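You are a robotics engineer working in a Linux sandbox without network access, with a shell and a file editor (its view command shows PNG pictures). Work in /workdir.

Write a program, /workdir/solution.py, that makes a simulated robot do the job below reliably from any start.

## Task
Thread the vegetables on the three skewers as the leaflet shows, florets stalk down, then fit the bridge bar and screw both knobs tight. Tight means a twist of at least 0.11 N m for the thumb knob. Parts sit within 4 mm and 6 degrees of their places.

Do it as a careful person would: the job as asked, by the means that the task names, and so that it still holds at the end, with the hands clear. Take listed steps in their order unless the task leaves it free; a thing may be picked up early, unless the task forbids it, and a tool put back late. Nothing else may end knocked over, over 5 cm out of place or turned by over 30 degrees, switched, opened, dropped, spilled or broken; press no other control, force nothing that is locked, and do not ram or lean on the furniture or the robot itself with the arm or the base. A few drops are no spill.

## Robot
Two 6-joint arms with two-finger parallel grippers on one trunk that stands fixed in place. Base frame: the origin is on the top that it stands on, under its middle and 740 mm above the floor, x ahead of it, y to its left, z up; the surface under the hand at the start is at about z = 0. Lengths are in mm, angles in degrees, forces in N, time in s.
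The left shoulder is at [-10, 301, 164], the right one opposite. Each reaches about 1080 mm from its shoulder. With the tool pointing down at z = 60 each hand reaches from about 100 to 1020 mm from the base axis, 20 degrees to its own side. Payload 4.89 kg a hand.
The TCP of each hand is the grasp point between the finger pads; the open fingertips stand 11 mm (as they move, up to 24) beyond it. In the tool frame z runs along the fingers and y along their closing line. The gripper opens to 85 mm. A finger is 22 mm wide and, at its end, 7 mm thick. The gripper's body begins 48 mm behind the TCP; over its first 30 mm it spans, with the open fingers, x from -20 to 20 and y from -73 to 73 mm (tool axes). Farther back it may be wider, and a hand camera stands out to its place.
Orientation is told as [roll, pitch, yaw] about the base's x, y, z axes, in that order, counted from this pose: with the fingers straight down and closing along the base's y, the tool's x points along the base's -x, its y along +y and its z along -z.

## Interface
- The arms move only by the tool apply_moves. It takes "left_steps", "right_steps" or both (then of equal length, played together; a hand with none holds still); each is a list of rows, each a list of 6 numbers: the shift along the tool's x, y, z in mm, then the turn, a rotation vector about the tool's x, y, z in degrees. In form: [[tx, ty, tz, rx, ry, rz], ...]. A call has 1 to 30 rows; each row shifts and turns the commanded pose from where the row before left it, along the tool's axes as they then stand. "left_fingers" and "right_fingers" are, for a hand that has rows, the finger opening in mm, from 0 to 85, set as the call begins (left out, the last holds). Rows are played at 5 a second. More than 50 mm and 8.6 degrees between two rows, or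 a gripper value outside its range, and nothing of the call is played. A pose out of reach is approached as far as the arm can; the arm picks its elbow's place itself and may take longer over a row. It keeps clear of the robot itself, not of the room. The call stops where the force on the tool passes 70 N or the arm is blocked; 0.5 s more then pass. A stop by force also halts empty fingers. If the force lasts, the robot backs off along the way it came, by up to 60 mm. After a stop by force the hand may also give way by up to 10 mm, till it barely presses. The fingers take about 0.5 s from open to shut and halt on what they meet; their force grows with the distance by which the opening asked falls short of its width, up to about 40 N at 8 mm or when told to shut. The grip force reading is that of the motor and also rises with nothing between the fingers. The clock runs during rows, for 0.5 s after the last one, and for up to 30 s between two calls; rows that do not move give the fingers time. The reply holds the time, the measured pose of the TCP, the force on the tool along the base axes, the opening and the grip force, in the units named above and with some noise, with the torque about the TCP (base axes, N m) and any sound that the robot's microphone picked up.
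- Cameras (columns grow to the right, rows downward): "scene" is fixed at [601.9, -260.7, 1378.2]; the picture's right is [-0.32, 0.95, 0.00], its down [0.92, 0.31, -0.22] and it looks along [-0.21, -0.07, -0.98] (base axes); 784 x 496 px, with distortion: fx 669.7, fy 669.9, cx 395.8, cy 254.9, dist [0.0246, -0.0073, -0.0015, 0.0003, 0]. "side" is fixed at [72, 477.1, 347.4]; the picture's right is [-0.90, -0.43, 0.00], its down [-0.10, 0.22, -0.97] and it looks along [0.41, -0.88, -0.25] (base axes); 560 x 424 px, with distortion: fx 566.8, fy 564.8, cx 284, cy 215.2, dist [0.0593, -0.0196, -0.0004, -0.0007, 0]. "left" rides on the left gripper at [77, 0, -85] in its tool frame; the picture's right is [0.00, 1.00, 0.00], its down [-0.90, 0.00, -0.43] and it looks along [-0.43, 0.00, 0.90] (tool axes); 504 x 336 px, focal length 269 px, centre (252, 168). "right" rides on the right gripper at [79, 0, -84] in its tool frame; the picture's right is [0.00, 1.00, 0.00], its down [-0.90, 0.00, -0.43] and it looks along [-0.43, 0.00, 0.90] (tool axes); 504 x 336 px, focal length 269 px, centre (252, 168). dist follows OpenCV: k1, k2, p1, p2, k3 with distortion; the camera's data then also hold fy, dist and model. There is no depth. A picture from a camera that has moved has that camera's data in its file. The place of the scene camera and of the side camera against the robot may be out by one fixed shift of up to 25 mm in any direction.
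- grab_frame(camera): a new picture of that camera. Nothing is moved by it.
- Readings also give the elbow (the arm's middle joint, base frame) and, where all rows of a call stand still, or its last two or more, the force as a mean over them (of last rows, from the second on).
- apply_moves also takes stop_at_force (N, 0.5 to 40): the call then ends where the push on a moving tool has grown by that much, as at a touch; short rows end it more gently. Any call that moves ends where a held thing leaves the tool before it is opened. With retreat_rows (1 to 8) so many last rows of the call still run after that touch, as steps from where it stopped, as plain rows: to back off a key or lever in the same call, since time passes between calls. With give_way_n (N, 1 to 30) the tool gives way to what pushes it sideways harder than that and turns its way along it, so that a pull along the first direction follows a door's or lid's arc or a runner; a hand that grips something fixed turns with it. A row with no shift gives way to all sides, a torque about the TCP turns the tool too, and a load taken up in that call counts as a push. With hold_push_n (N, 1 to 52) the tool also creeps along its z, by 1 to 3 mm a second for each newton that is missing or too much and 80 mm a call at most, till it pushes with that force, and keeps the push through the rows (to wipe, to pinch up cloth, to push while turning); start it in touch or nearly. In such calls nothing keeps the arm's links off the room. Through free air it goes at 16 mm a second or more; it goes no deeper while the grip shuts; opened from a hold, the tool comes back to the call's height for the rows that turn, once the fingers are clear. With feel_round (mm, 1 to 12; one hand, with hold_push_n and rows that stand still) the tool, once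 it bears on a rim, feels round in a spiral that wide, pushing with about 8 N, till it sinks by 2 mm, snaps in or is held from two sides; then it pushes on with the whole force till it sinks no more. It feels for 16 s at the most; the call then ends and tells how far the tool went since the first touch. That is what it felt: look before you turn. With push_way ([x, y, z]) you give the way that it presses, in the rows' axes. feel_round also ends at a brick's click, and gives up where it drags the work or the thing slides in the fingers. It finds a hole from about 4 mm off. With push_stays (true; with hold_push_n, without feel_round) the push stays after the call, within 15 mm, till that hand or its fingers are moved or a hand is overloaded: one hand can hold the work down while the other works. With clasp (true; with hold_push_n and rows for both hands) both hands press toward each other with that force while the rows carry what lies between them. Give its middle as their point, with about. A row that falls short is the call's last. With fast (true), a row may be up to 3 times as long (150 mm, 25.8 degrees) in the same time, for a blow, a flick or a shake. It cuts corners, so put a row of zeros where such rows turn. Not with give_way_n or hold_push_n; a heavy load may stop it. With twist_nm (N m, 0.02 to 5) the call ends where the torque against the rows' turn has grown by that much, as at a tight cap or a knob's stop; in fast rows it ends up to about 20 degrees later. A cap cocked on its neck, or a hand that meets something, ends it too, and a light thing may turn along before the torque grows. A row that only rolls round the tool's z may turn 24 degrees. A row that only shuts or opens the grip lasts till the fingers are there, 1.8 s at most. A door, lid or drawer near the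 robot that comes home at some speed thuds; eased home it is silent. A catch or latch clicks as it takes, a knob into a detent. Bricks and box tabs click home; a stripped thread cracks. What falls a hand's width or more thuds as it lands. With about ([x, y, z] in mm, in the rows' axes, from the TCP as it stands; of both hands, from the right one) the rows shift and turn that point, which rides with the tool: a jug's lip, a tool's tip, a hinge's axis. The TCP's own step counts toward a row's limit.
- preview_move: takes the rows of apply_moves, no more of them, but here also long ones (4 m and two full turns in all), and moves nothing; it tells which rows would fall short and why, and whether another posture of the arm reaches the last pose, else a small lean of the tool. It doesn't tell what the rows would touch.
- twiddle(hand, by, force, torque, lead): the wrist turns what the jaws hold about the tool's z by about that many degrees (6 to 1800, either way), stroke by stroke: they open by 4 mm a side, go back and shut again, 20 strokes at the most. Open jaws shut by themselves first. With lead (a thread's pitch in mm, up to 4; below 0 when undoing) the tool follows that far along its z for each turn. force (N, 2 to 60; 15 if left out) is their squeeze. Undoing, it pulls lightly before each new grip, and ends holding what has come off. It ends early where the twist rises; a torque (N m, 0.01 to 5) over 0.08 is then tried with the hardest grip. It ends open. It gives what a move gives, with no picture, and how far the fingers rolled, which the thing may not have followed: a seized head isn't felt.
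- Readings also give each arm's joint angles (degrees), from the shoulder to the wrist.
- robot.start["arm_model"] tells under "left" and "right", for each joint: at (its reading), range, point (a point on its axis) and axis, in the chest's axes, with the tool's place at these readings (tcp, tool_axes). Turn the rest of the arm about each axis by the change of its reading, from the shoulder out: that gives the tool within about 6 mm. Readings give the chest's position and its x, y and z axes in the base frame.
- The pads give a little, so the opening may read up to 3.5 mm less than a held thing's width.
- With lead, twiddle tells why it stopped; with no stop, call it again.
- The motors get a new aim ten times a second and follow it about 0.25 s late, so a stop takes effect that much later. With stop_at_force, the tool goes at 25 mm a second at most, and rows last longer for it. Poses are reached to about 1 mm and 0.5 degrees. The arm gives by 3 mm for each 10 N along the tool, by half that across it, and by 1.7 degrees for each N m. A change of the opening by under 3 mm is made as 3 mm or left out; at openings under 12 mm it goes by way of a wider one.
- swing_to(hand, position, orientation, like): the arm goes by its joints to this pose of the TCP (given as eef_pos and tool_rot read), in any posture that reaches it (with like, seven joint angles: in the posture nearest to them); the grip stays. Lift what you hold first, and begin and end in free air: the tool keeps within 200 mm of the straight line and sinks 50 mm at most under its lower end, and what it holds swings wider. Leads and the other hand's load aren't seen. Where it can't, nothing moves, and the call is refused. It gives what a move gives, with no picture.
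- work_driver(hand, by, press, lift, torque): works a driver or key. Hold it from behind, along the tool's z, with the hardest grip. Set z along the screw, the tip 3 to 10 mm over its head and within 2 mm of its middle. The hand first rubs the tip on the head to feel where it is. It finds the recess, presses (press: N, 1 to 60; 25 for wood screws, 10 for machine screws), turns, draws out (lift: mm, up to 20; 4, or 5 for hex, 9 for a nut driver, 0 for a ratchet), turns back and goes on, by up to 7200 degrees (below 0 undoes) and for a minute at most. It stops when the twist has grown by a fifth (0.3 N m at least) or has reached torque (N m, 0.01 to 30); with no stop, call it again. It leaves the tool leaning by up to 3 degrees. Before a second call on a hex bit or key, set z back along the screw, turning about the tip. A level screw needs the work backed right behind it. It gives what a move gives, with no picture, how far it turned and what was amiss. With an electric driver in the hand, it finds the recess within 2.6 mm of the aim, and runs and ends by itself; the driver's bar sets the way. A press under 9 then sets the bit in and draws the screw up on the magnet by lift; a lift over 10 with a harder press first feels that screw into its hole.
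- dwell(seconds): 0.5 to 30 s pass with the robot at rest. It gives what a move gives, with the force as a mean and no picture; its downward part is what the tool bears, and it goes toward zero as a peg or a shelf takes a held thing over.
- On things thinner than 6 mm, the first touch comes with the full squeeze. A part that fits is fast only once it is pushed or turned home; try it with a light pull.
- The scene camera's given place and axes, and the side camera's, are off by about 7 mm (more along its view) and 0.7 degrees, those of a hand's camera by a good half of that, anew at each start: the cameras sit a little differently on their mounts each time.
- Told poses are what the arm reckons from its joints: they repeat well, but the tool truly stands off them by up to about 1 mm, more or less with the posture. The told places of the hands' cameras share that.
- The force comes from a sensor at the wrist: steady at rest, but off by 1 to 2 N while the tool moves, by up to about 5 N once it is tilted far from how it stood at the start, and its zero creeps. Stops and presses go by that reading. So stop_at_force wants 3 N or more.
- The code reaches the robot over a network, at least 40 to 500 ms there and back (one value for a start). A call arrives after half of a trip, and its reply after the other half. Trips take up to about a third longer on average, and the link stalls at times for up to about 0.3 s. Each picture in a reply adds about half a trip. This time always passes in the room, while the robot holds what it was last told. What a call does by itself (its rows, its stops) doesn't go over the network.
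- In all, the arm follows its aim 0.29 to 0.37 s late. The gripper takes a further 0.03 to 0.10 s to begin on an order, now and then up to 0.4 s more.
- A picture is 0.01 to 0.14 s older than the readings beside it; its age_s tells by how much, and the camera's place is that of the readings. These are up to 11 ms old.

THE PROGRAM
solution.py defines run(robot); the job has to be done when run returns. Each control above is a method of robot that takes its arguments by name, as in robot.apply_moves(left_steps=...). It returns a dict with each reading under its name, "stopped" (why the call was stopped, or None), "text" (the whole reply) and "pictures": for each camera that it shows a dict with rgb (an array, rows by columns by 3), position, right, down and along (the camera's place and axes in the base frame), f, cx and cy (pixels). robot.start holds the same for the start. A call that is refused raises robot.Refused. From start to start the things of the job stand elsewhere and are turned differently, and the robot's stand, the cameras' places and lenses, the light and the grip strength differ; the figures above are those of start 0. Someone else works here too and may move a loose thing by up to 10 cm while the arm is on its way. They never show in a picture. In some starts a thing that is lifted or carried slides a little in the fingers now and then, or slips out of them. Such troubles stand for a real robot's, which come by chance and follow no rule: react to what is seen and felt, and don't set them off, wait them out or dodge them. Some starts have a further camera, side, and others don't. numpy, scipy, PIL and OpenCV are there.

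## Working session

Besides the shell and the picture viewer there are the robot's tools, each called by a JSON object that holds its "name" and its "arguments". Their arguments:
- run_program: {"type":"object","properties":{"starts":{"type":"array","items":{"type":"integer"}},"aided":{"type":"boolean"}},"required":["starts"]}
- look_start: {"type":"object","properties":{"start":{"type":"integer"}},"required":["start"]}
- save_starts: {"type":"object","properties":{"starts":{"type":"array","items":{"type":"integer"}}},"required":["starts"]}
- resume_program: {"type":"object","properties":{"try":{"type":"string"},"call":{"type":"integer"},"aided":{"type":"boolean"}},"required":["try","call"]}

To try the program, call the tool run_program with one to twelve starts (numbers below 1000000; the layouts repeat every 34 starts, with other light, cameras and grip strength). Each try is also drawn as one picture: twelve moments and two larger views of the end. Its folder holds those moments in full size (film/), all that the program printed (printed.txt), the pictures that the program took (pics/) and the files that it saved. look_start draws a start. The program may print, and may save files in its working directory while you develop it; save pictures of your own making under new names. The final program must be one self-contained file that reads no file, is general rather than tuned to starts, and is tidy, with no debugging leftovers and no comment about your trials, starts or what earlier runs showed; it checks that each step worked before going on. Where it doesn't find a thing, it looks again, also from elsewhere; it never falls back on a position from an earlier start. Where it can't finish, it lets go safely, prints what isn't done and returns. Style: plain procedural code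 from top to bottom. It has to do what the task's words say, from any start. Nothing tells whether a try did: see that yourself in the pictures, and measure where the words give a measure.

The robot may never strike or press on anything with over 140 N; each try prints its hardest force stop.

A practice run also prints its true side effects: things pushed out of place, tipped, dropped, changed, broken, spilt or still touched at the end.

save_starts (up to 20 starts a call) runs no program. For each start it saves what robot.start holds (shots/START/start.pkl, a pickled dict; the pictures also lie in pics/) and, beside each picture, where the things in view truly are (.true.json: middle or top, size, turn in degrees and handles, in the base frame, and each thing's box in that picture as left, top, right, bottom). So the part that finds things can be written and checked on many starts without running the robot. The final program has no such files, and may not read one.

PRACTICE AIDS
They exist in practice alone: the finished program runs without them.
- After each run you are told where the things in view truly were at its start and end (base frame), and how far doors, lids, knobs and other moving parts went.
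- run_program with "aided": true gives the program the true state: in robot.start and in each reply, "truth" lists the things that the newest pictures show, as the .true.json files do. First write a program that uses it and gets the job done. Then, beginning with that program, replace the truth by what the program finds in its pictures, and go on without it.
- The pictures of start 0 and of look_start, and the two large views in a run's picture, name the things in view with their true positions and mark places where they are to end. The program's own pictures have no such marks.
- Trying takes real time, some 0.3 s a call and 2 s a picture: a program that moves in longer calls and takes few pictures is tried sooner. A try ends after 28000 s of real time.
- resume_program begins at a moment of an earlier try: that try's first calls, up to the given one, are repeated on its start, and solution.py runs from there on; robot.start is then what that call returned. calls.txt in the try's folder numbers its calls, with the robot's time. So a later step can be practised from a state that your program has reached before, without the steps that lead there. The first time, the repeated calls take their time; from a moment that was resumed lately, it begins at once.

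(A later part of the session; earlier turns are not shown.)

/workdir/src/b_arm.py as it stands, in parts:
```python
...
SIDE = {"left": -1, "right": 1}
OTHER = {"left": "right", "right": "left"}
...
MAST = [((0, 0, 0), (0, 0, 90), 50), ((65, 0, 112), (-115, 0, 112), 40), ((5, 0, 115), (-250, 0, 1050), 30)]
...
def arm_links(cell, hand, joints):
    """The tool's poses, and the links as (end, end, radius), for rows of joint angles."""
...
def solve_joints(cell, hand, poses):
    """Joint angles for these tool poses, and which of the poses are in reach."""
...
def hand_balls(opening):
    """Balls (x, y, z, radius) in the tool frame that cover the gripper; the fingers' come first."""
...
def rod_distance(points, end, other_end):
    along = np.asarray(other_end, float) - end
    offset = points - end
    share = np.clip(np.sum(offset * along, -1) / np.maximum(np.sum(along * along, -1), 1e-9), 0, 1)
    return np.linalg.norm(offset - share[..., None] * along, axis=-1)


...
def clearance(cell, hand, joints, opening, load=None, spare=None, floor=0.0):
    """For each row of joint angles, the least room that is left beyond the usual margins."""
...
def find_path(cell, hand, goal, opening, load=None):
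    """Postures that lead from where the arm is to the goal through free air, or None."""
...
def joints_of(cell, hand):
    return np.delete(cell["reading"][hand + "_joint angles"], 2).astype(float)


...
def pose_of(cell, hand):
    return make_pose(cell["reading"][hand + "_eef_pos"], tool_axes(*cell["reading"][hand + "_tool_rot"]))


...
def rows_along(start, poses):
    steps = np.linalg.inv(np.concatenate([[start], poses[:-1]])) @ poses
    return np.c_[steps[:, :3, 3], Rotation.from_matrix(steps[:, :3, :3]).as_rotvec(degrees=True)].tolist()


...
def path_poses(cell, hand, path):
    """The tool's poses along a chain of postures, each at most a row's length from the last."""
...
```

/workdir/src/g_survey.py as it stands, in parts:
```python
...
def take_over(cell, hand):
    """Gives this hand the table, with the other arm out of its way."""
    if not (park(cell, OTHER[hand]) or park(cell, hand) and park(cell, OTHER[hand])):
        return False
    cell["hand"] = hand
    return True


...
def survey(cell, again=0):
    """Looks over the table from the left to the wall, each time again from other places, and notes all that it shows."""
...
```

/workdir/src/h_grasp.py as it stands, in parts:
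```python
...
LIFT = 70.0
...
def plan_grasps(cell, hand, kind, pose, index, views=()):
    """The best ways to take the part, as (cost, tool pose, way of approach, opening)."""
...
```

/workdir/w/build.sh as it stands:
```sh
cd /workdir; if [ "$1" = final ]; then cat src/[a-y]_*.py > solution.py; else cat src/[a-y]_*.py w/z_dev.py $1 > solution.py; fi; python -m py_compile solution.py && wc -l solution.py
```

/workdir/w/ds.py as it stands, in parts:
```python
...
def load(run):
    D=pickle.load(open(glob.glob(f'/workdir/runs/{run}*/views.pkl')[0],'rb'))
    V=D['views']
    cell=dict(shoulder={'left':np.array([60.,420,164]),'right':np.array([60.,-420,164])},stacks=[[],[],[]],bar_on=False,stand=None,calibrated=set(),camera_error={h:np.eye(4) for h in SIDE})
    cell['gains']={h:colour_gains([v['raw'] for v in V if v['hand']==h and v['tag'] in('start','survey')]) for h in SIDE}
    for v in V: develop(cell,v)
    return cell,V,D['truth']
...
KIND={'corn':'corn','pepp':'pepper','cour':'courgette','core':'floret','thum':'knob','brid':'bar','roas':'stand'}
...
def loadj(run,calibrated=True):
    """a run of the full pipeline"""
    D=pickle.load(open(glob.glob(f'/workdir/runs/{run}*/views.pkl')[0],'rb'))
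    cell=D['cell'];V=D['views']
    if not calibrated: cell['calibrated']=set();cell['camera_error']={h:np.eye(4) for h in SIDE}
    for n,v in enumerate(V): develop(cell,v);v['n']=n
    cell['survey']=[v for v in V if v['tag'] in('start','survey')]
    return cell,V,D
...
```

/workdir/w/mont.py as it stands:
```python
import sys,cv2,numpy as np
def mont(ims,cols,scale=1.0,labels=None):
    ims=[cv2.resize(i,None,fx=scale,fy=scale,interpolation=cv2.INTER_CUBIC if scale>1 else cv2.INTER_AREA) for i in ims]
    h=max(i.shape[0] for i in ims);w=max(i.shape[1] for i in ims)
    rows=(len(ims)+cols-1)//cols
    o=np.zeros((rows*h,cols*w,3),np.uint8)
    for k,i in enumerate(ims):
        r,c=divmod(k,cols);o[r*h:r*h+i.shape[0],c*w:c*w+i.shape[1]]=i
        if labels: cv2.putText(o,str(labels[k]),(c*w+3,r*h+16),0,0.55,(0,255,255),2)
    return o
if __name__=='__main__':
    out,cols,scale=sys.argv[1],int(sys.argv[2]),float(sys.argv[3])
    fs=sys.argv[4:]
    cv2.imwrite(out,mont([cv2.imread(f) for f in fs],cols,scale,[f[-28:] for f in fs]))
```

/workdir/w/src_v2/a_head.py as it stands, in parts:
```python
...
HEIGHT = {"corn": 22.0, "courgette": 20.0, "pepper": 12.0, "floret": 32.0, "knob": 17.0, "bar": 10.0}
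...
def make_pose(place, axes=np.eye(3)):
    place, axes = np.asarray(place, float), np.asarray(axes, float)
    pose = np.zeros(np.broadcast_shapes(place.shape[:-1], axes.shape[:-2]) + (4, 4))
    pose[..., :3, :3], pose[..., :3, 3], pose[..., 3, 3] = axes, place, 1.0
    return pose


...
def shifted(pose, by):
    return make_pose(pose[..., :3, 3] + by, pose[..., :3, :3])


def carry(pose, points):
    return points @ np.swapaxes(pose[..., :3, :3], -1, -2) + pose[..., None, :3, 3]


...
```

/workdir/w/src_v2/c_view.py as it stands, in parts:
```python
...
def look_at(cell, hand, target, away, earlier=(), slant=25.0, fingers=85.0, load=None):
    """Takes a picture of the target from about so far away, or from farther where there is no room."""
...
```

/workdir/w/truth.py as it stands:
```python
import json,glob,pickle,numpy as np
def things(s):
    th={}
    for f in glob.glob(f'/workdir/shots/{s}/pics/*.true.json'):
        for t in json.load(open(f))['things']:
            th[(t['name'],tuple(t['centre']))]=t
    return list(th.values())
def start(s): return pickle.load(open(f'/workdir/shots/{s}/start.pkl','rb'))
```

```bash
cd /workdir && cat > w/x_prev.py <<'E'


def do_job(cell):
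    if not survey(cell,0): return
    R=[];rng=np.random.default_rng(1)
    for hand in ('right','left'):
        take_over(cell,hand)
        look_at(cell,hand,np.array([250.,-330,0]),250)
        spots=[('floret',143,-500),('knob',217,-592),('knob',255,-426),('knob',231,-488),('pepper',147,-608),('corn',170,-330),('corn',120,-280),('courgette',200,-420),('corn',60,-580),('corn',100,-200),('corn',80,0)]
        if hand=='left': spots=spots[:2]+[('corn',130,300),('corn',200,330),('corn',60,250),('corn',120,-280)]
        for kind,x,y in spots:
            P=make_pose([x,y,HEIGHT[kind]/2]);plans=plan_grasps(cell,hand,kind,P,0);n=0;k0=len(R)
            pick=sorted(set(list(range(0,min(len(plans),20),5))+list(rng.integers(0,max(len(plans),1),10)))) if plans else []
            for k in pick:
                cost,tool,up,op=plans[k];goal=shifted(tool,LIFT*up)
                j,ok=solve_joints(cell,hand,goal);path=find_path(cell,hand,j[0],85.)
                if path is None: continue
                poses=np.concatenate([path_poses(cell,hand,path),tool[None]])
                keep=np.unique(np.linspace(0,len(poses)-1,min(len(poses),30)).round().astype(int))
                try: txt=cell['robot'].preview_move(**{hand+'_steps':rows_along(pose_of(cell,hand),poses[keep])})['text']
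                except Exception as e: txt='REFUSED '+str(e)
                R.append(dict(hand=hand,kind=kind,P=P,k=k,cost=cost,poses=poses[keep],txt=txt,op=op,reading={a:b for a,b in cell['reading'].items() if a!='pictures'}))
            print(hand,kind,x,y,len(plans),''.join('x' if 'fall short' in r['txt'] else '.' for r in R[k0:]))
    pickle.dump(R,open('prev.pkl','wb'))
E
sh w/build.sh w/x_prev.py
```

```text
1625 solution.py
```

{"name": "run_program", "arguments": {"starts": [30]}}

```text
start 30: the program ran to its end; ended at 142 s after 242 calls; force stops 0; side effects: none; picture: runs/017_start30/film.png
truly, at the start (base frame, mm): roasting stand middle [372.0, -226.0, 62.0], turned -89.0 degrees; corn cob round middle [164.0, -179.0, 11.0], turned -101.0 degrees; pepper square middle [550.0, -582.0, 6.0], turned 126.0 degrees; courgette round middle [375.0, 117.0, 10.0], turned 27.0 degrees; cored floret middle [371.0, -365.0, 17.0], turned -65.0 degrees; courgette round middle [236.0, 106.0, 10.0], turned -146.0 degrees; cored floret middle [479.0, -347.0, 16.0], turned -131.0 degrees; corn cob round middle [231.0, -188.0, 11.0], turned 2.0 degrees; pepper square middle [198.0, -273.0, 6.0], turned -166.0 degrees; pepper square middle [603.0, -509.0, 6.0], turned 89.0 degrees; courgette round middle [493.0, -162.0, 10.0], turned -72.0 degrees; cored floret middle [142.0, -500.0, 16.0], turned 112.0 degrees; corn cob round middle [136.0, -64.0, 11.0], turned -77.0 degrees; bridge bar middle [466.0, -218.0, 5.0], turned -84.0 degrees; thumb knob middle [259.0, -300.0, 9.0], turned -132.0 degrees; thumb knob middle [261.0, -237.0, 9.0], turned 84.0 degrees
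truly, at the end (base frame, mm): roasting stand middle [372.0, -226.0, 62.0], turned -89.0 degrees; corn cob round middle [164.0, -179.0, 11.0], turned -101.0 degrees; pepper square middle [550.0, -582.0, 6.0], turned 126.0 degrees; courgette round middle [375.0, 117.0, 10.0], turned 27.0 degrees; cored floret middle [371.0, -365.0, 17.0], turned -65.0 degrees; courgette round middle [236.0, 106.0, 10.0], turned -146.0 degrees; cored floret middle [479.0, -347.0, 16.0], turned -131.0 degrees; corn cob round middle [231.0, -188.0, 11.0], turned 2.0 degrees; pepper square middle [198.0, -273.0, 6.0], turned -166.0 degrees; pepper square middle [603.0, -509.0, 6.0], turned 89.0 degrees; courgette round middle [493.0, -162.0, 10.0], turned -72.0 degrees; cored floret middle [142.0, -500.0, 16.0], turned 112.0 degrees; corn cob round middle [136.0, -64.0, 11.0], turned -77.0 degrees; bridge bar middle [466.0, -218.0, 5.0], turned -84.0 degrees; thumb knob middle [259.0, -300.0, 9.0], turned -132.0 degrees; thumb knob middle [261.0, -237.0, 9.0], turned 84.0 degrees
  64   43    measure_stand [ 372.  -227.1   -0. ] tilt 0.0 yaw -89.5 v17
  64   43   learn_camera left True [ 3.  -1.  -6.8] [0.1, -0.03, 0.25]
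  64   44  survey True wall -639.0 leaflets [[534.0, -456.0, -30.0], [579.0, 264.0, 522.0]] parts {'corn': 3, 'courgette': 3, 'pepper': 4, 'floret': 6, 'knob': 8, 'bar': 8}
right floret 143 -500 208 xxxxxxxxxxxxx
right knob 217 -592 64 .............
right knob 255 -426 468 ....x.x...x..x
right knob 231 -488 338 x..xxx...x.x..
right pepper 147 -608 0 
right corn 170 -330 472 x....xxx...x.x
right corn 120 -280 424 .............
right courgette 200 -420 292 x.............
right corn 60 -580 0 
right corn 100 -200 700 x..xx.........
right corn 80 0 0 
left floret 143 -500 42 xxxxxxxxxxxx
left knob 217 -592 0 
left corn 130 300 470 x..xx.xx....xx
left corn 200 330 560 .............
left corn 60 250 488 ..x......x....
left corn 120 -280 1334 ..xxx..x.x.xx.
Not done: corn in layer 1 of the left skewer, courgette in layer 1 of the middle skewer, pepper in layer 1 of the right skewer, pepper in layer 2 of the left skewer, floret in layer 2 of the middle skewer, courgette in layer 2 of the right skewer, courgette in layer 3 of the left skewer, corn in layer 3 of the middle skewer, floret in layer 3 of the right skewer, floret in layer 4 of the left skewer, pepper in layer 4 of the middle skewer, corn in layer 4 of the right skewer, bridge bar, left knob, right knob
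real 133 s cpu 39 s
```

```bash
cd /workdir && cat > w/t1.py <<'E'
from ds import *
import re,collections
cell,V,D=loadj('017_start30')
R=pickle.load(open('runs/017_start30/prev.pkl','rb'))
C=collections.Counter(re.sub(r'[-\d.]+','#',r['txt'])[:260] for r in R)
for t,n in C.most_common(8): print(n,t)
seen=set()
for r in R:
    if 'fall short' in r['txt']:
        key=(r['hand'],tuple(r['P'][:2,3]))
        if sum(k==key for k,_ in seen)>=2: continue
        seen.add((key,r['k']))
        cell['reading']=r['reading']
        q=solve_joints(cell,r['hand'],r['poses'])[0]
        print(key[0],r['P'][:2,3],len(r['poses']),r['txt'][:200].replace('\n',' '),q[-2:].round().tolist(),clearance(cell,r['hand'],q[-2:],r['op'],floor=-15))
E
python w/t1.py 2>&1 | cut -c1-400
```

```text
115 every row is in reach
16 right hand would fall short: row # (row #: the arm would meet the robot's body; short by # mm and # degrees; no clear posture reaches the last pose from here; it does with the tool turned by [#, #, #] degrees about the base axes)
7 left hand would fall short: row #, # (row #: the arm would meet the other arm; short by # mm and # degrees; no clear posture reaches the last pose from here)
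5 right hand would fall short: row # (row #: the arm would meet the robot's body; short by # mm and # degrees; no clear posture reaches the last pose from here)
4 left hand would fall short: row # (row #: the arm would meet the robot's body; short by # mm and # degrees; no clear posture reaches the last pose from here; it does with the tool turned by [#, #, #] degrees about the base axes)
3 right hand would fall short: row #, #, # (row #: the arm would meet the robot's body; short by # mm and # degrees; no clear posture reaches the last pose from here)
3 right hand would fall short: row #, # (row #: the arm would meet the robot's body; short by # mm and # degrees; no clear posture reaches the last pose from here; it does with the tool turned by [#, #, #] degrees about the base axes)
3 left hand would fall short: row # (row #: the arm would meet the robot's body; short by # mm and # degrees; another posture of the arm reaches the last pose)
right [ 143. -500.] 30 right hand would fall short: row 28, 29, 30 (row 28: the arm would meet the robot's body; short by 8.0 mm and 3.0 degrees; no clear posture reaches the last pose from here) [[-64.0, -39.0, 151.0, 92.0, 112.0, 135.0], [-64.0, -27.0, 160.0, 113.0, 112.0, 135.0]] [7.5  7.27]
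right [ 143. -500.] 30 right hand would fall short: row 28, 29, 30 (row 28: the arm would meet the robot's body; short by 20.0 mm and 10.0 degrees; another posture of the arm reaches the last pose) [[-71.0, -37.0, 150.0, 89.0, 109.0, 143.0], [-71.0, -25.0, 158.0, 109.0, 109.0, 143.0]] [10.3  15.29]
right [ 255. -426.] 24 right hand would fall short: row 24 (row 24: the arm would meet the robot's body; short by 6.0 mm and 0.0 degrees; no clear posture reaches the last pose from here; it does with the tool turned by [7. [[-16.0, -34.0, 151.0, 113.0, 109.0, 105.0], [-16.0, -20.0, 159.0, 135.0, 109.0, 105.0]] [51.99  2.18]
right [ 255. -426.] 28 right hand would fall short: row 28 (row 28: the arm would meet the robot's body; short by 10.0 mm and 0.0 degrees; no clear posture reaches the last pose from here; it does with the tool turned by [1 [[-31.0, -40.0, 151.0, 106.0, 99.0, 120.0], [-31.0, -28.0, 160.0, 127.0, 99.0, 120.0]] [30.88  2.33]
right [ 231. -488.] 13 right hand would fall short: row 13 (row 13: the arm would meet the robot's body; short by 15.0 mm and 0.0 degrees; no clear posture reaches the last pose from here; it does with the tool turned by [- [[-56.0, -42.0, 151.0, 102.0, 97.0, -41.0], [-56.0, -31.0, 160.0, 122.0, 97.0, -41.0]] [24.61  0.67]
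right [ 231. -488.] 30 right hand would fall short: row 30 (row 30: the arm would meet the robot's body; short by 10.0 mm and 0.0 degrees; no clear posture reaches the last pose from here; it does with the tool turned by [1 [[-59.0, -42.0, 151.0, 100.0, 95.0, 151.0], [-59.0, -31.0, 160.0, 120.0, 95.0, 151.0]] [40.13  4.35]
right [ 170. -330.] 27 right hand would fall short: row 25, 26, 27 (row 25: the arm would meet the robot's body; short by 8.0 mm and 5.0 degrees; no clear posture reaches the last pose from here; it does with the tool turne [[5.0, -41.0, 151.0, 94.0, 103.0, 142.0], [5.0, -30.0, 160.0, 114.0, 103.0, 142.0]] [20.05  7.08]
right [ 170. -330.] 6 right hand would fall short: row 5, 6 (row 5: the arm would meet the robot's body; short by 11.0 mm and 3.0 degrees; no clear posture reaches the last pose from here; it does with the tool turned by [ [[10.0, -42.0, 152.0, 96.0, 105.0, -48.0], [10.0, -31.0, 161.0, 116.0, 105.0, -48.0]] [18.15  0.42]
right [ 200. -420.] 30 right hand would fall short: row 26, 27, 28, 29, 30 (row 26: the arm would meet the robot's body; short by 11.0 mm and 15.0 degrees; no clear posture reaches the last pose from here; it does with the  [[-36.0, -42.0, 151.0, 92.0, 102.0, 145.0], [-36.0, -31.0, 160.0, 112.0, 102.0, 145.0]] [13.77  8.  ]
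right [ 100. -200.] 10 right hand would fall short: row 10 (row 10: the arm would meet the robot's body; short by 7.0 mm and 0.0 degrees; no clear posture reaches the last pose from here; it does with the tool turned by [-1 [[34.0, -40.0, 151.0, 103.0, 84.0, 34.0], [34.0, -28.0, 160.0, 123.0, 84.0, 34.0]] [-1.03  4.59]
right [ 100. -200.] 10 right hand would fall short: row 10 (row 10: the arm would meet the robot's body; short by 6.0 mm and 0.0 degrees; no clear posture reaches the last pose from here; it does with the tool turned by [-1 [[34.0, -40.0, 151.0, 103.0, 84.0, 34.0], [34.0, -28.0, 159.0, 123.0, 84.0, 34.0]] [-1.24  5.86]
left [ 143. -500.] 10 left hand would fall short: row 7, 8, 9, 10 (row 7: the arm would meet the other arm; short by 9.0 mm and 3.0 degrees; no clear posture reaches the last pose from here) [[66.0, 62.0, 41.0, 109.0, 48.0, -82.0], [66.0, 66.0, 44.0, 115.0, 48.0, -82.0]] [ 2.32 -2.48]
left [ 143. -500.] 20 left hand would fall short: row 19, 20 (row 19: the arm would meet the other arm; short by 11.0 mm and 9.0 degrees; no clear posture reaches the last pose from here) [[66.0, 62.0, 41.0, 109.0, 48.0, 98.0], [66.0, 66.0, 44.0, 115.0, 48.0, 98.0]] [ 1.29 -4.86]
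left [130. 300.] 30 left hand would fall short: row 28, 29, 30 (row 28: the arm would meet the robot's body; short by 8.0 mm and 3.0 degrees; no clear posture reaches the last pose from here; it does with the tool turned [[23.0, -42.0, 151.0, 92.0, 102.0, 145.0], [23.0, -32.0, 160.0, 112.0, 102.0, 145.0]] [16.6   6.83]
left [130. 300.] 30 left hand would fall short: row 28, 29, 30 (row 28: the arm would meet the robot's body; short by 4.0 mm and 1.0 degrees; no clear posture reaches the last pose from here; it does with the tool turned [[17.0, -43.0, 150.0, 90.0, 99.0, 154.0], [17.0, -33.0, 159.0, 109.0, 99.0, 154.0]] [15.84 11.3 ]
left [ 60. 250.] 21 left hand would fall short: row 21 (row 21: the arm would meet the robot's body; short by 13.0 mm and 0.0 degrees; no clear posture reaches the last pose from here; it does with the tool turned by [-1 [[71.0, -37.0, 152.0, 105.0, 108.0, 117.0], [71.0, -24.0, 160.0, 127.0, 108.0, 117.0]] [40.06  0.65]
left [ 60. 250.] 16 left hand would fall short: row 16 (row 16: the arm would meet the robot's body; short by 55.0 mm and 0.0 degrees; no clear posture reaches the last pose from here; it does with the tool turned by [4. [[48.0, -35.0, 147.0, 92.0, 94.0, -12.0], [48.0, -25.0, 156.0, 111.0, 94.0, -12.0]] [17.69 -0.66]
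left [ 120. -280.] 12 left hand would fall short: row 12 (row 12: the arm would meet the robot's body; short by 58.0 mm and 0.0 degrees; no clear posture reaches the last pose from here; it does with the tool turned by [-3 [[74.0, 34.0, 83.0, 117.0, 90.0, -106.0], [74.0, 39.0, 86.0, 125.0, 90.0, -106.0]] [16.96 16.96]
left [ 120. -280.] 11 left hand would fall short: row 9, 10, 11 (row 9: the arm would meet the other arm; short by 11.0 mm and 5.0 degrees; no clear posture reaches the last pose from here; it does with the tool turned by  [[74.0, 34.0, 83.0, 117.0, 90.0, 44.0], [74.0, 39.0, 86.0, 125.0, 90.0, 44.0]] [10.83 10.83]
```

```bash
cd /workdir && cat > w/t1.py <<'E'
from ds import *
import re,collections
cell,V,D=loadj('017_start30')
R=pickle.load(open('runs/017_start30/prev.pkl','rb'))
def parts(cell,hand,q):
    pose,links=arm_links(cell,hand,q);b=hand_balls(85.)
    G={'fing':(carry(pose,b[:12,:3]),b[:12,3]),'knuck':(carry(pose,b[[12,13,14,15,16,20,21,22,23,24],:3]),b[[12,13,14,15,16,20,21,22,23,24],3]),'palm':(carry(pose,b[[17,18,19,25,26,27],:3]),b[[17,18,19,25,26,27],3]),'cam':(carry(pose,b[-2:,:3]),b[-2:,3])}
    for name,k in(('w3',7),('w2',6),('w1',5),('fore',4)):
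        a,c,r=links[k];G[name]=(a[:,None]+np.linspace(0,1,10)[:,None]*(c-a)[:,None],np.full(10,r))
    O={'base':links[0],'sh':links[1],'up':links[2]}
    ol=arm_links(cell,OTHER[hand],joints_of(cell,OTHER[hand]))[1]
    for n,k in(('obase',0),('osh',1),('oup',2),('oel',3),('ofore',4)): O[n]=ol[k]
    for k,(a,c,r) in enumerate(MAST): O['mast%d'%k]=(np.array([a],float),np.array([c],float),r)
    out={}
    for g,(p,r) in G.items():
        for o,(a,c,rr) in O.items():
            if g=='fore' and o in('up','sh'): continue
            out[g,o]=(rod_distance(p,a[:,None],c[:,None])-rr-r).min(1)
    return out
ok=collections.defaultdict(list);bad=[]
for r in R:
    cell['reading']=r['reading'];q=solve_joints(cell,r['hand'],r['poses'])[0];P=parts(cell,r['hand'],q)
    m=re.search(r'\(row (\d+): (.*?); short by ([\d.]+) mm and ([\d.]+)',r['txt']);n=int(m[1])-1 if m else len(q)
    for k in P: ok[k]+=list(P[k][:n])
    if m: bad.append((r['hand'],r['P'][:2,3],m[2][-10:],m[3],m[4],{k:P[k][n] for k in P},q[n]))
lo={k:min(v) for k,v in ok.items()}
print({'%s-%s'%k:round(v) for k,v in lo.items() if v<90})
for h,p,w,a,b,P,q in bad:
    s=sorted(P,key=lambda k:P[k]-min(lo[k],45))[:3]
    print(h,p,w,a,b,' '.join('%s-%s %.0f'%(*k,P[k]) for k in s),q.round())
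E
python w/t1.py 2>&1 | cut -c1-900
```

```text
{'fing-base': 7, 'fing-sh': 18, 'fing-up': 40, 'fing-obase': 1, 'fing-osh': 23, 'fing-mast0': 54, 'fing-mast1': 20, 'fing-mast2': 48, 'knuck-base': 20, 'knuck-sh': 1, 'knuck-up': 32, 'knuck-obase': 11, 'knuck-osh': 17, 'knuck-oup': 84, 'knuck-mast0': 60, 'knuck-mast1': 24, 'knuck-mast2': 36, 'palm-base': 49, 'palm-sh': 28, 'palm-up': 42, 'palm-obase': 27, 'palm-osh': 30, 'palm-mast0': 58, 'palm-mast1': 45, 'palm-mast2': 22, 'cam-base': 27, 'cam-sh': 3, 'cam-up': 28, 'cam-obase': 6, 'cam-osh': 17, 'cam-mast0': 36, 'cam-mast1': 32, 'cam-mast2': 30, 'w3-base': 68, 'w3-sh': 49, 'w3-up': 60, 'w3-obase': 46, 'w3-osh': 46, 'w3-oup': 55, 'w3-mast0': 58, 'w3-mast1': 27, 'w3-mast2': 26, 'w2-base': 68, 'w2-sh': 24, 'w2-up': 17, 'w2-obase': 62, 'w2-osh': 77, 'w2-oup': 56, 'w2-mast0': 60, 'w2-mast1': 12, 'w2-mast2': 29, 'w1-base': 25, 'w1-sh': 46, 'w1-up': 44, 'w1-mast1': 39, 'w1-mast2': 68, 'fore-ba
right [ 143. -500.] bot's body 8.0 3.0 knuck-up 27 fing-sh 20 knuck-sh 5 [-61. -39. 150.  91. 114. 131.]
right [ 143. -500.] bot's body 20.0 10.0 knuck-up 23 fing-up 43 fing-sh 22 [-68. -37. 148.  89. 109. 138.]
right [ 143. -500.] bot's body 54.0 0.0 palm-base 62 fing-base 29 palm-sh 56 [-56. -11. 154. 109. 116. 147.]
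right [ 143. -500.] bot's body 11.0 4.0 knuck-up 29 cam-base 31 fing-up 47 [-62. -34. 148.  89. 110. -34.]
right [ 143. -500.] bot's body 5.0 5.0 knuck-up 29 fing-sh 26 fing-up 51 [-62. -34. 148.  91. 110. 130.]
right [ 143. -500.] bot's body 63.0 0.0 fing-base 19 knuck-base 42 palm-base 73 [-42.   2. 150. 106. 123. 153.]
right [ 143. -500.] bot's body 60.0 0.0 w1-up 42 w1-sh 44 knuck-base 20 [-41. -15. 159. 118. 124. -48.]
right [ 143. -500.] bot's body 48.0 0.0 palm-base 65 fing-base 32 palm-sh 58 [-56. -11. 153. 108. 116. 147.]
right [ 143. -500.] bot's body 18.0 4.0 knuck-up 25 knuck-sh -3 cam-base 25 [-58. -42. 152.  93. 115. -54.]
right [ 143. -500.] bot's body 55.0 0.0 fing-base 21 palm-base 60 knuck-base 39 [-48. -13. 155. 111. 120. 141.]
right [ 143. -500.] bot's body 58.0 0.0 fing-base 13 knuck-base 32 palm-base 66 [-33.   0. 152. 108. 127. 148.]
right [ 143. -500.] bot's body 9.0 9.0 knuck-up 28 knuck-sh -1 fing-sh 17 [-54. -40. 150.  92. 115. 123.]
right [ 143. -500.] bot's body 9.0 6.0 knuck-base 18 fing-base 9 fing-sh 24 [-22. -18. 149.  91. 131. 136.]
right [ 255. -426.] bot's body 6.0 0.0 w2-up 11 w1-up 41 w1-sh 43 [-16. -20. 159. 135. 109. 105.]
right [ 255. -426.] bot's body 10.0 0.0 fore-base 19 w1-base 19 w2-up 11 [-31. -28. 160. 127.  99. 120.]
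right [ 255. -426.] bot's body 54.0 0.0 cam-up 18 cam-sh 2 w3-sh 63 [-60. -19. 154. 106.  83.  13.]
right [ 255. -426.] bot's body 50.0 0.0 cam-up 19 cam-sh 4 w3-sh 64 [-61. -19. 154. 105.  83.  13.]
right [ 231. -488.] bot's body 15.0 0.0 fore-base 14 w1-base 14 w1-up 36 [-56. -31. 160. 122.  97. -41.]
right [ 231. -488.] bot's body 10.0 0.0 fore-base 17 w1-base 17 w1-up 39 [-59. -31. 160. 120.  95. 151.]
right [ 231. -488.] bot's body 12.0 0.0 fore-base 16 w1-base 16 w1-up 37 [-59. -31. 160. 120.  95. -29.]
right [ 231. -488.] bot's body 7.0 0.0 fore-base 19 w1-base 19 w1-up 40 [-59. -32. 160. 119.  95. -29.]
right [ 231. -488.] bot's body 19.0 0.0 fore-base 10 w1-base 10 w1-up 32 [-54. -31. 161. 124.  98. -54.]
right [ 231. -488.] bot's body 34.0 0.0 cam-up 23 cam-sh 12 w1-up 73 [-65. -23. 154. 112.  92.  -5.]
right [ 170. -330.] bot's body 8.0 5.0 knuck-up 32 fing-up 51 palm-base 62 [  7. -40. 150.  95. 104. 136.]
right [ 170. -330.] bot's body 11.0 3.0 knuck-up 24 cam-base 22 w3-sh 53 [ 10. -42. 152.  96. 105. -48.]
right [ 170. -330.] bot's body 9.0 3.0 knuck-up 25 cam-base 25 fing-up 47 [ 11. -42. 151.  95. 105. -47.]
right [ 170. -330.] bot's body 9.0 3.0 knuck-up 25 cam-base 25 fing-up 47 [ 11. -42. 151.  95. 105. -47.]
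right [ 170. -330.] bot's body 66.0 0.0 knuck-base 42 w3-mast1 50 fing-base 31 [ 52.   4. 152. 116. 131. 143.]
right [ 170. -330.] bot's body 64.0 0.0 knuck-base 27 w1-up 62 w2-up 34 [ 60.   1. 156. 122. 135. 136.]
right [ 200. -420.] bot's body 11.0 15.0 knuck-up 28 fing-up 49 knuck-sh 18 [-30. -39. 150.  96. 103. 130.]
right [ 100. -200.] bot's body 7.0 0.0 fore-base 20 w1-base 20 w1-up 40 [ 34. -28. 160. 123.  84.  34.]
right [ 100. -200.] bot's body 6.0 0.0 fore-base 21 w1-base 21 w1-up 41 [ 34. -28. 159. 123.  84.  34.]
right [ 100. -200.] bot's body 7.0 0.0 fore-base 20 w1-base 20 w1-up 40 [ 34. -28. 160. 123.  84.  34.]
left [ 143. -500.]  other arm 9.0 3.0 knuck-osh 14 fing-osh 22 knuck-obase 12 [ 66.  57.  47. 108.  57. -72.]
left [ 143. -500.]  other arm 11.0 9.0 knuck-osh 8 knuck-obase 2 fing-osh 19 [ 66.  62.  41. 109.  48.  98.]
left [ 143. -500.]  other arm 11.0 8.0 knuck-osh 8 knuck-obase 3 fing-osh 19 [ 66.  62.  41. 108.  48.  98.]
left [ 143. -500.]  other arm 16.0 7.0 knuck-obase 9 fing-obase 0 fing-osh 23 [ 63.  63.  47. 114.  35. -84.]
left [ 143. -500.]  other arm 10.0 7.0 knuck-osh 9 knuck-obase 4 fing-osh 19 [ 66.  62.  41. 108.  48.  98.]
left [ 143. -500.]  other arm 10.0 7.0 knuck-osh 9 knuck-obase 4 fing-osh 19 [ 66.  62.  41. 108.  48.  98.]
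left [ 143. -500.]  other arm 20.0 7.0 knuck-osh 12 fing-osh 20 knuck-obase 10 [ 65.  59.  44. 108.  53. -77.]
left [ 143. -500.] bot's body 4.0 3.0 cam-obase 21 cam-osh 32 fing-obase 22 [ 63.  57.  51. 112.  46.  69.]
left [ 143. -500.]  other arm 12.0 6.0 knuck-obase 10 fing-obase 1 fing-osh 23 [ 63.  62.  47. 114.  35. -85.]
left [ 143. -500.] bot's body 64.0 0.0 fing-obase 3 knuck-obase 14 palm-obase 50 [ 63.  67.  48. 119.  35. -85.]
left [ 143. -500.] bot's body 4.0 3.0 cam-obase 21 cam-osh 32 fing-obase 22 [ 63.  57.  51. 112.  46.  69.]
left [ 143. -500.] bot's body 9.0 7.0 fing-obase 15 fing-osh 42 knuck-obase 32 [ 63.  58.  50. 112.  43.  76.]
left [130. 300.] bot's body 8.0 3.0 knuck-up 32 fing-up 46 fing-sh 35 [ 25. -40. 148.  93. 101. 139.]
left [130. 300.] bot's body 4.0 1.0 fing-up 42 knuck-up 34 palm-sh 40 [ 19. -40. 148.  90.  99. 148.]
left [130. 300.] bot's body 23.0 1.0 knuck-up 22 cam-base 19 fing-up 43 [ 29. -43. 151.  94. 104. -44.]
left [130. 300.] bot's body 48.0 0.0 w1-up 61 w2-up 34 w1-sh 64 [ 64.  -9. 156. 120. 124. 132.]
left [130. 300.] bot's body 70.0 0.0 knuck-base 27 fing-base 24 w1-up 64 [ 77.   3. 156. 121. 134. 138.]
left [130. 300.] bot's body 54.0 0.0 cam-up 35 cam-sh 25 fing-base 34 [ -3.   3. 147.  96.  92.  -2.]
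left [130. 300.] bot's body 45.0 0.0 cam-up 39 cam-sh 29 fing-base 37 [ -3.   3. 147.  95.  92.  -2.]
left [ 60. 250.] bot's body 13.0 0.0 w2-up 10 w1-up 37 w1-sh 39 [ 71. -24. 160. 127. 108. 117.]
left [ 60. 250.] bot's body 55.0 0.0 cam-up 19 cam-sh 3 w3-sh 65 [ 48. -25. 156. 111.  94. -12.]
left [ 120. -280.] bot's body 58.0 0.0 w3-obase 46 w3-osh 46 knuck-obase 18 [  74.   39.   86.  125.   90. -106.]
left [ 120. -280.]  other arm 11.0 5.0 knuck-osh 16 knuck-obase 13 w3-obase 50 [ 73.  35.  81. 116.  90.  37.]
left [ 120. -280.]  other arm 18.0 4.0 w3-obase 47 knuck-osh 20 knuck-obase 17 [  74.   34.   83.  117.   90. -151.]
left [ 120. -280.]  other arm 35.0 0.0 cam-osh 8 cam-obase 5 w3-obase 68 [ 71.  36.  93. 136.  83. 132.]
left [ 120. -280.]  other arm 8.0 5.0 knuck-osh 18 knuck-obase 16 w3-obase 59 [  80.   31.   93.  137.  105. -132.]
left [ 120. -280.]  other arm 18.0 6.0 knuck-osh 15 knuck-obase 9 w3-osh 46 [ 87.  37.  93. 146. 130.  67.]
left [ 120. -280.]  other arm 5.0 5.0 knuck-obase 9 knuck-osh 17 w3-obase 48 [  68.   56.   41.   62.   76. -148.]
```

```bash
cd /workdir && cat > w/t1.py <<'E'
from ds import *
from truth import things,start
out=[]
for s in range(34):
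    st=start(s);sh={h:np.add(st["arm_model"][h]["point"][0], st["chest position"]) for h in SIDE}
    T=[t for t in things(s) if KIND.get(t['name'][:4])]
    for t in T:
        for h in SIDE:
            d=np.linalg.norm(np.array(t['centre'][:2])-sh[h][:2])
            if d<215: out.append((round(d),s,h[0],t['name'][:5],t['centre'][:2]))
    if s<3: print(sh,len(T))
for o in sorted(out): print(*o,end=' | ')
E
python w/t1.py 2>&1 | cut -c1-4000
```

```text
{'left': array([ 60.1, 420. , 164. ]), 'right': array([  60.1, -420. ,  164. ])} 16
{'left': array([ 60. , 420. , 164.1]), 'right': array([  60. , -420. ,  164.1])} 16
{'left': array([ 60., 420., 164.]), 'right': array([  60., -420.,  164.])} 16
111 5 r cored [164.0, -380.0] | 115 30 r cored [142.0, -500.0] | 125 14 r peppe [151.0, -506.0] | 126 15 r peppe [161.0, -344.0] | 128 23 r thumb [147.0, -326.0] | 130 24 r peppe [181.0, -373.0] | 132 4 r peppe [191.0, -436.0] | 133 0 r courg [185.0, -373.0] | 134 8 r peppe [116.0, -298.0] | 134 18 r peppe [194.0, -418.0] | 136 9 r cored [192.0, -388.0] | 138 26 r cored [193.0, -384.0] | 140 0 r thumb [160.0, -322.0] | 141 21 r cored [200.0, -440.0] | 142 31 r peppe [181.0, -346.0] | 145 1 r thumb [205.0, -415.0] | 147 10 r cored [186.0, -495.0] | 147 27 r peppe [197.0, -367.0] | 149 11 r thumb [105.0, -278.0] | 150 0 r courg [186.0, -502.0] | 150 19 r peppe [199.0, -363.0] | 151 22 r peppe [197.0, -357.0] | 151 33 r peppe [191.0, -345.0] | 152 4 r cored [177.0, -323.0] | 153 7 r peppe [148.0, -545.0] | 155 18 r peppe [177.0, -521.0] | 155 29 r cored [209.0, -462.0] | 156 16 r thumb [215.0, -439.0] | 156 20 r corn  [209.0, -374.0] | 158 14 r cored [194.0, -336.0] | 162 12 r cored [83.0, -260.0] | 162 23 r cored [222.0, -432.0] | 163 1 r peppe [203.0, -341.0] | 167 5 r peppe [168.0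, -293.0] | 167 20 r thumb [210.0, -493.0] | 167 28 r cored [136.0, -271.0] | 169 26 r cored [118.0, -261.0] | 170 6 r peppe [129.0, -265.0] | 171 3 r peppe [164.0, -284.0] | 171 10 r courg [124.0, -262.0] | 173 7 r courg [217.0, -346.0] | 173 16 r peppe [165.0, -283.0] | 174 13 r courg [223.0, -358.0] | 177 5 r cored [61.0, -243.0] | 178 0 r peppe [163.0, -565.0] | 180 9 r peppe [137.0, -257.0] | 181 25 r cored [142.0, -259.0] | 184 13 r thumb [231.0, -488.0] | 185 21 r peppe [199.0, -298.0] | 187 1 r peppe [156.0, -260.0] | 187 29 r cored [170.0, -269.0] | 188 20 r peppe [189.0, -557.0] | 190 3 r cored [249.0, -436.0] | 190 17 r peppe [206.0, -299.0] | 191 27 r thumb [217.0, -311.0] | 193 22 r cored [202.0, -289.0] | 194 32 r peppe [246.0, -475.0] | 196 1 r peppe [256.0, -427.0] | 199 4 r peppe [259.0, -405.0] | 200 10 r corn  [257.0, -451.0] | 202 30 r peppe [198.0, -273.0] | 204 13 r courg [218.0, -290.0] | 205 18 r cored [264.0, -401.0] | 206 12 r thumb [207.0, -275.0] | 207 6 r cored [261.0, -470.0] | 207 13 r peppe [147.0, -608.0] | 207 21 r cored [149.0, -233.0] | 207 33 r peppe [261.0, -470.0] | 208 8 r thumb [152.0, -233.0] | 211 0 r thumb [248.0, -325.0] | 211 2 r cored [271.0, -425.0] | 215 31 r peppe [259.0, -340.0] | 
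```

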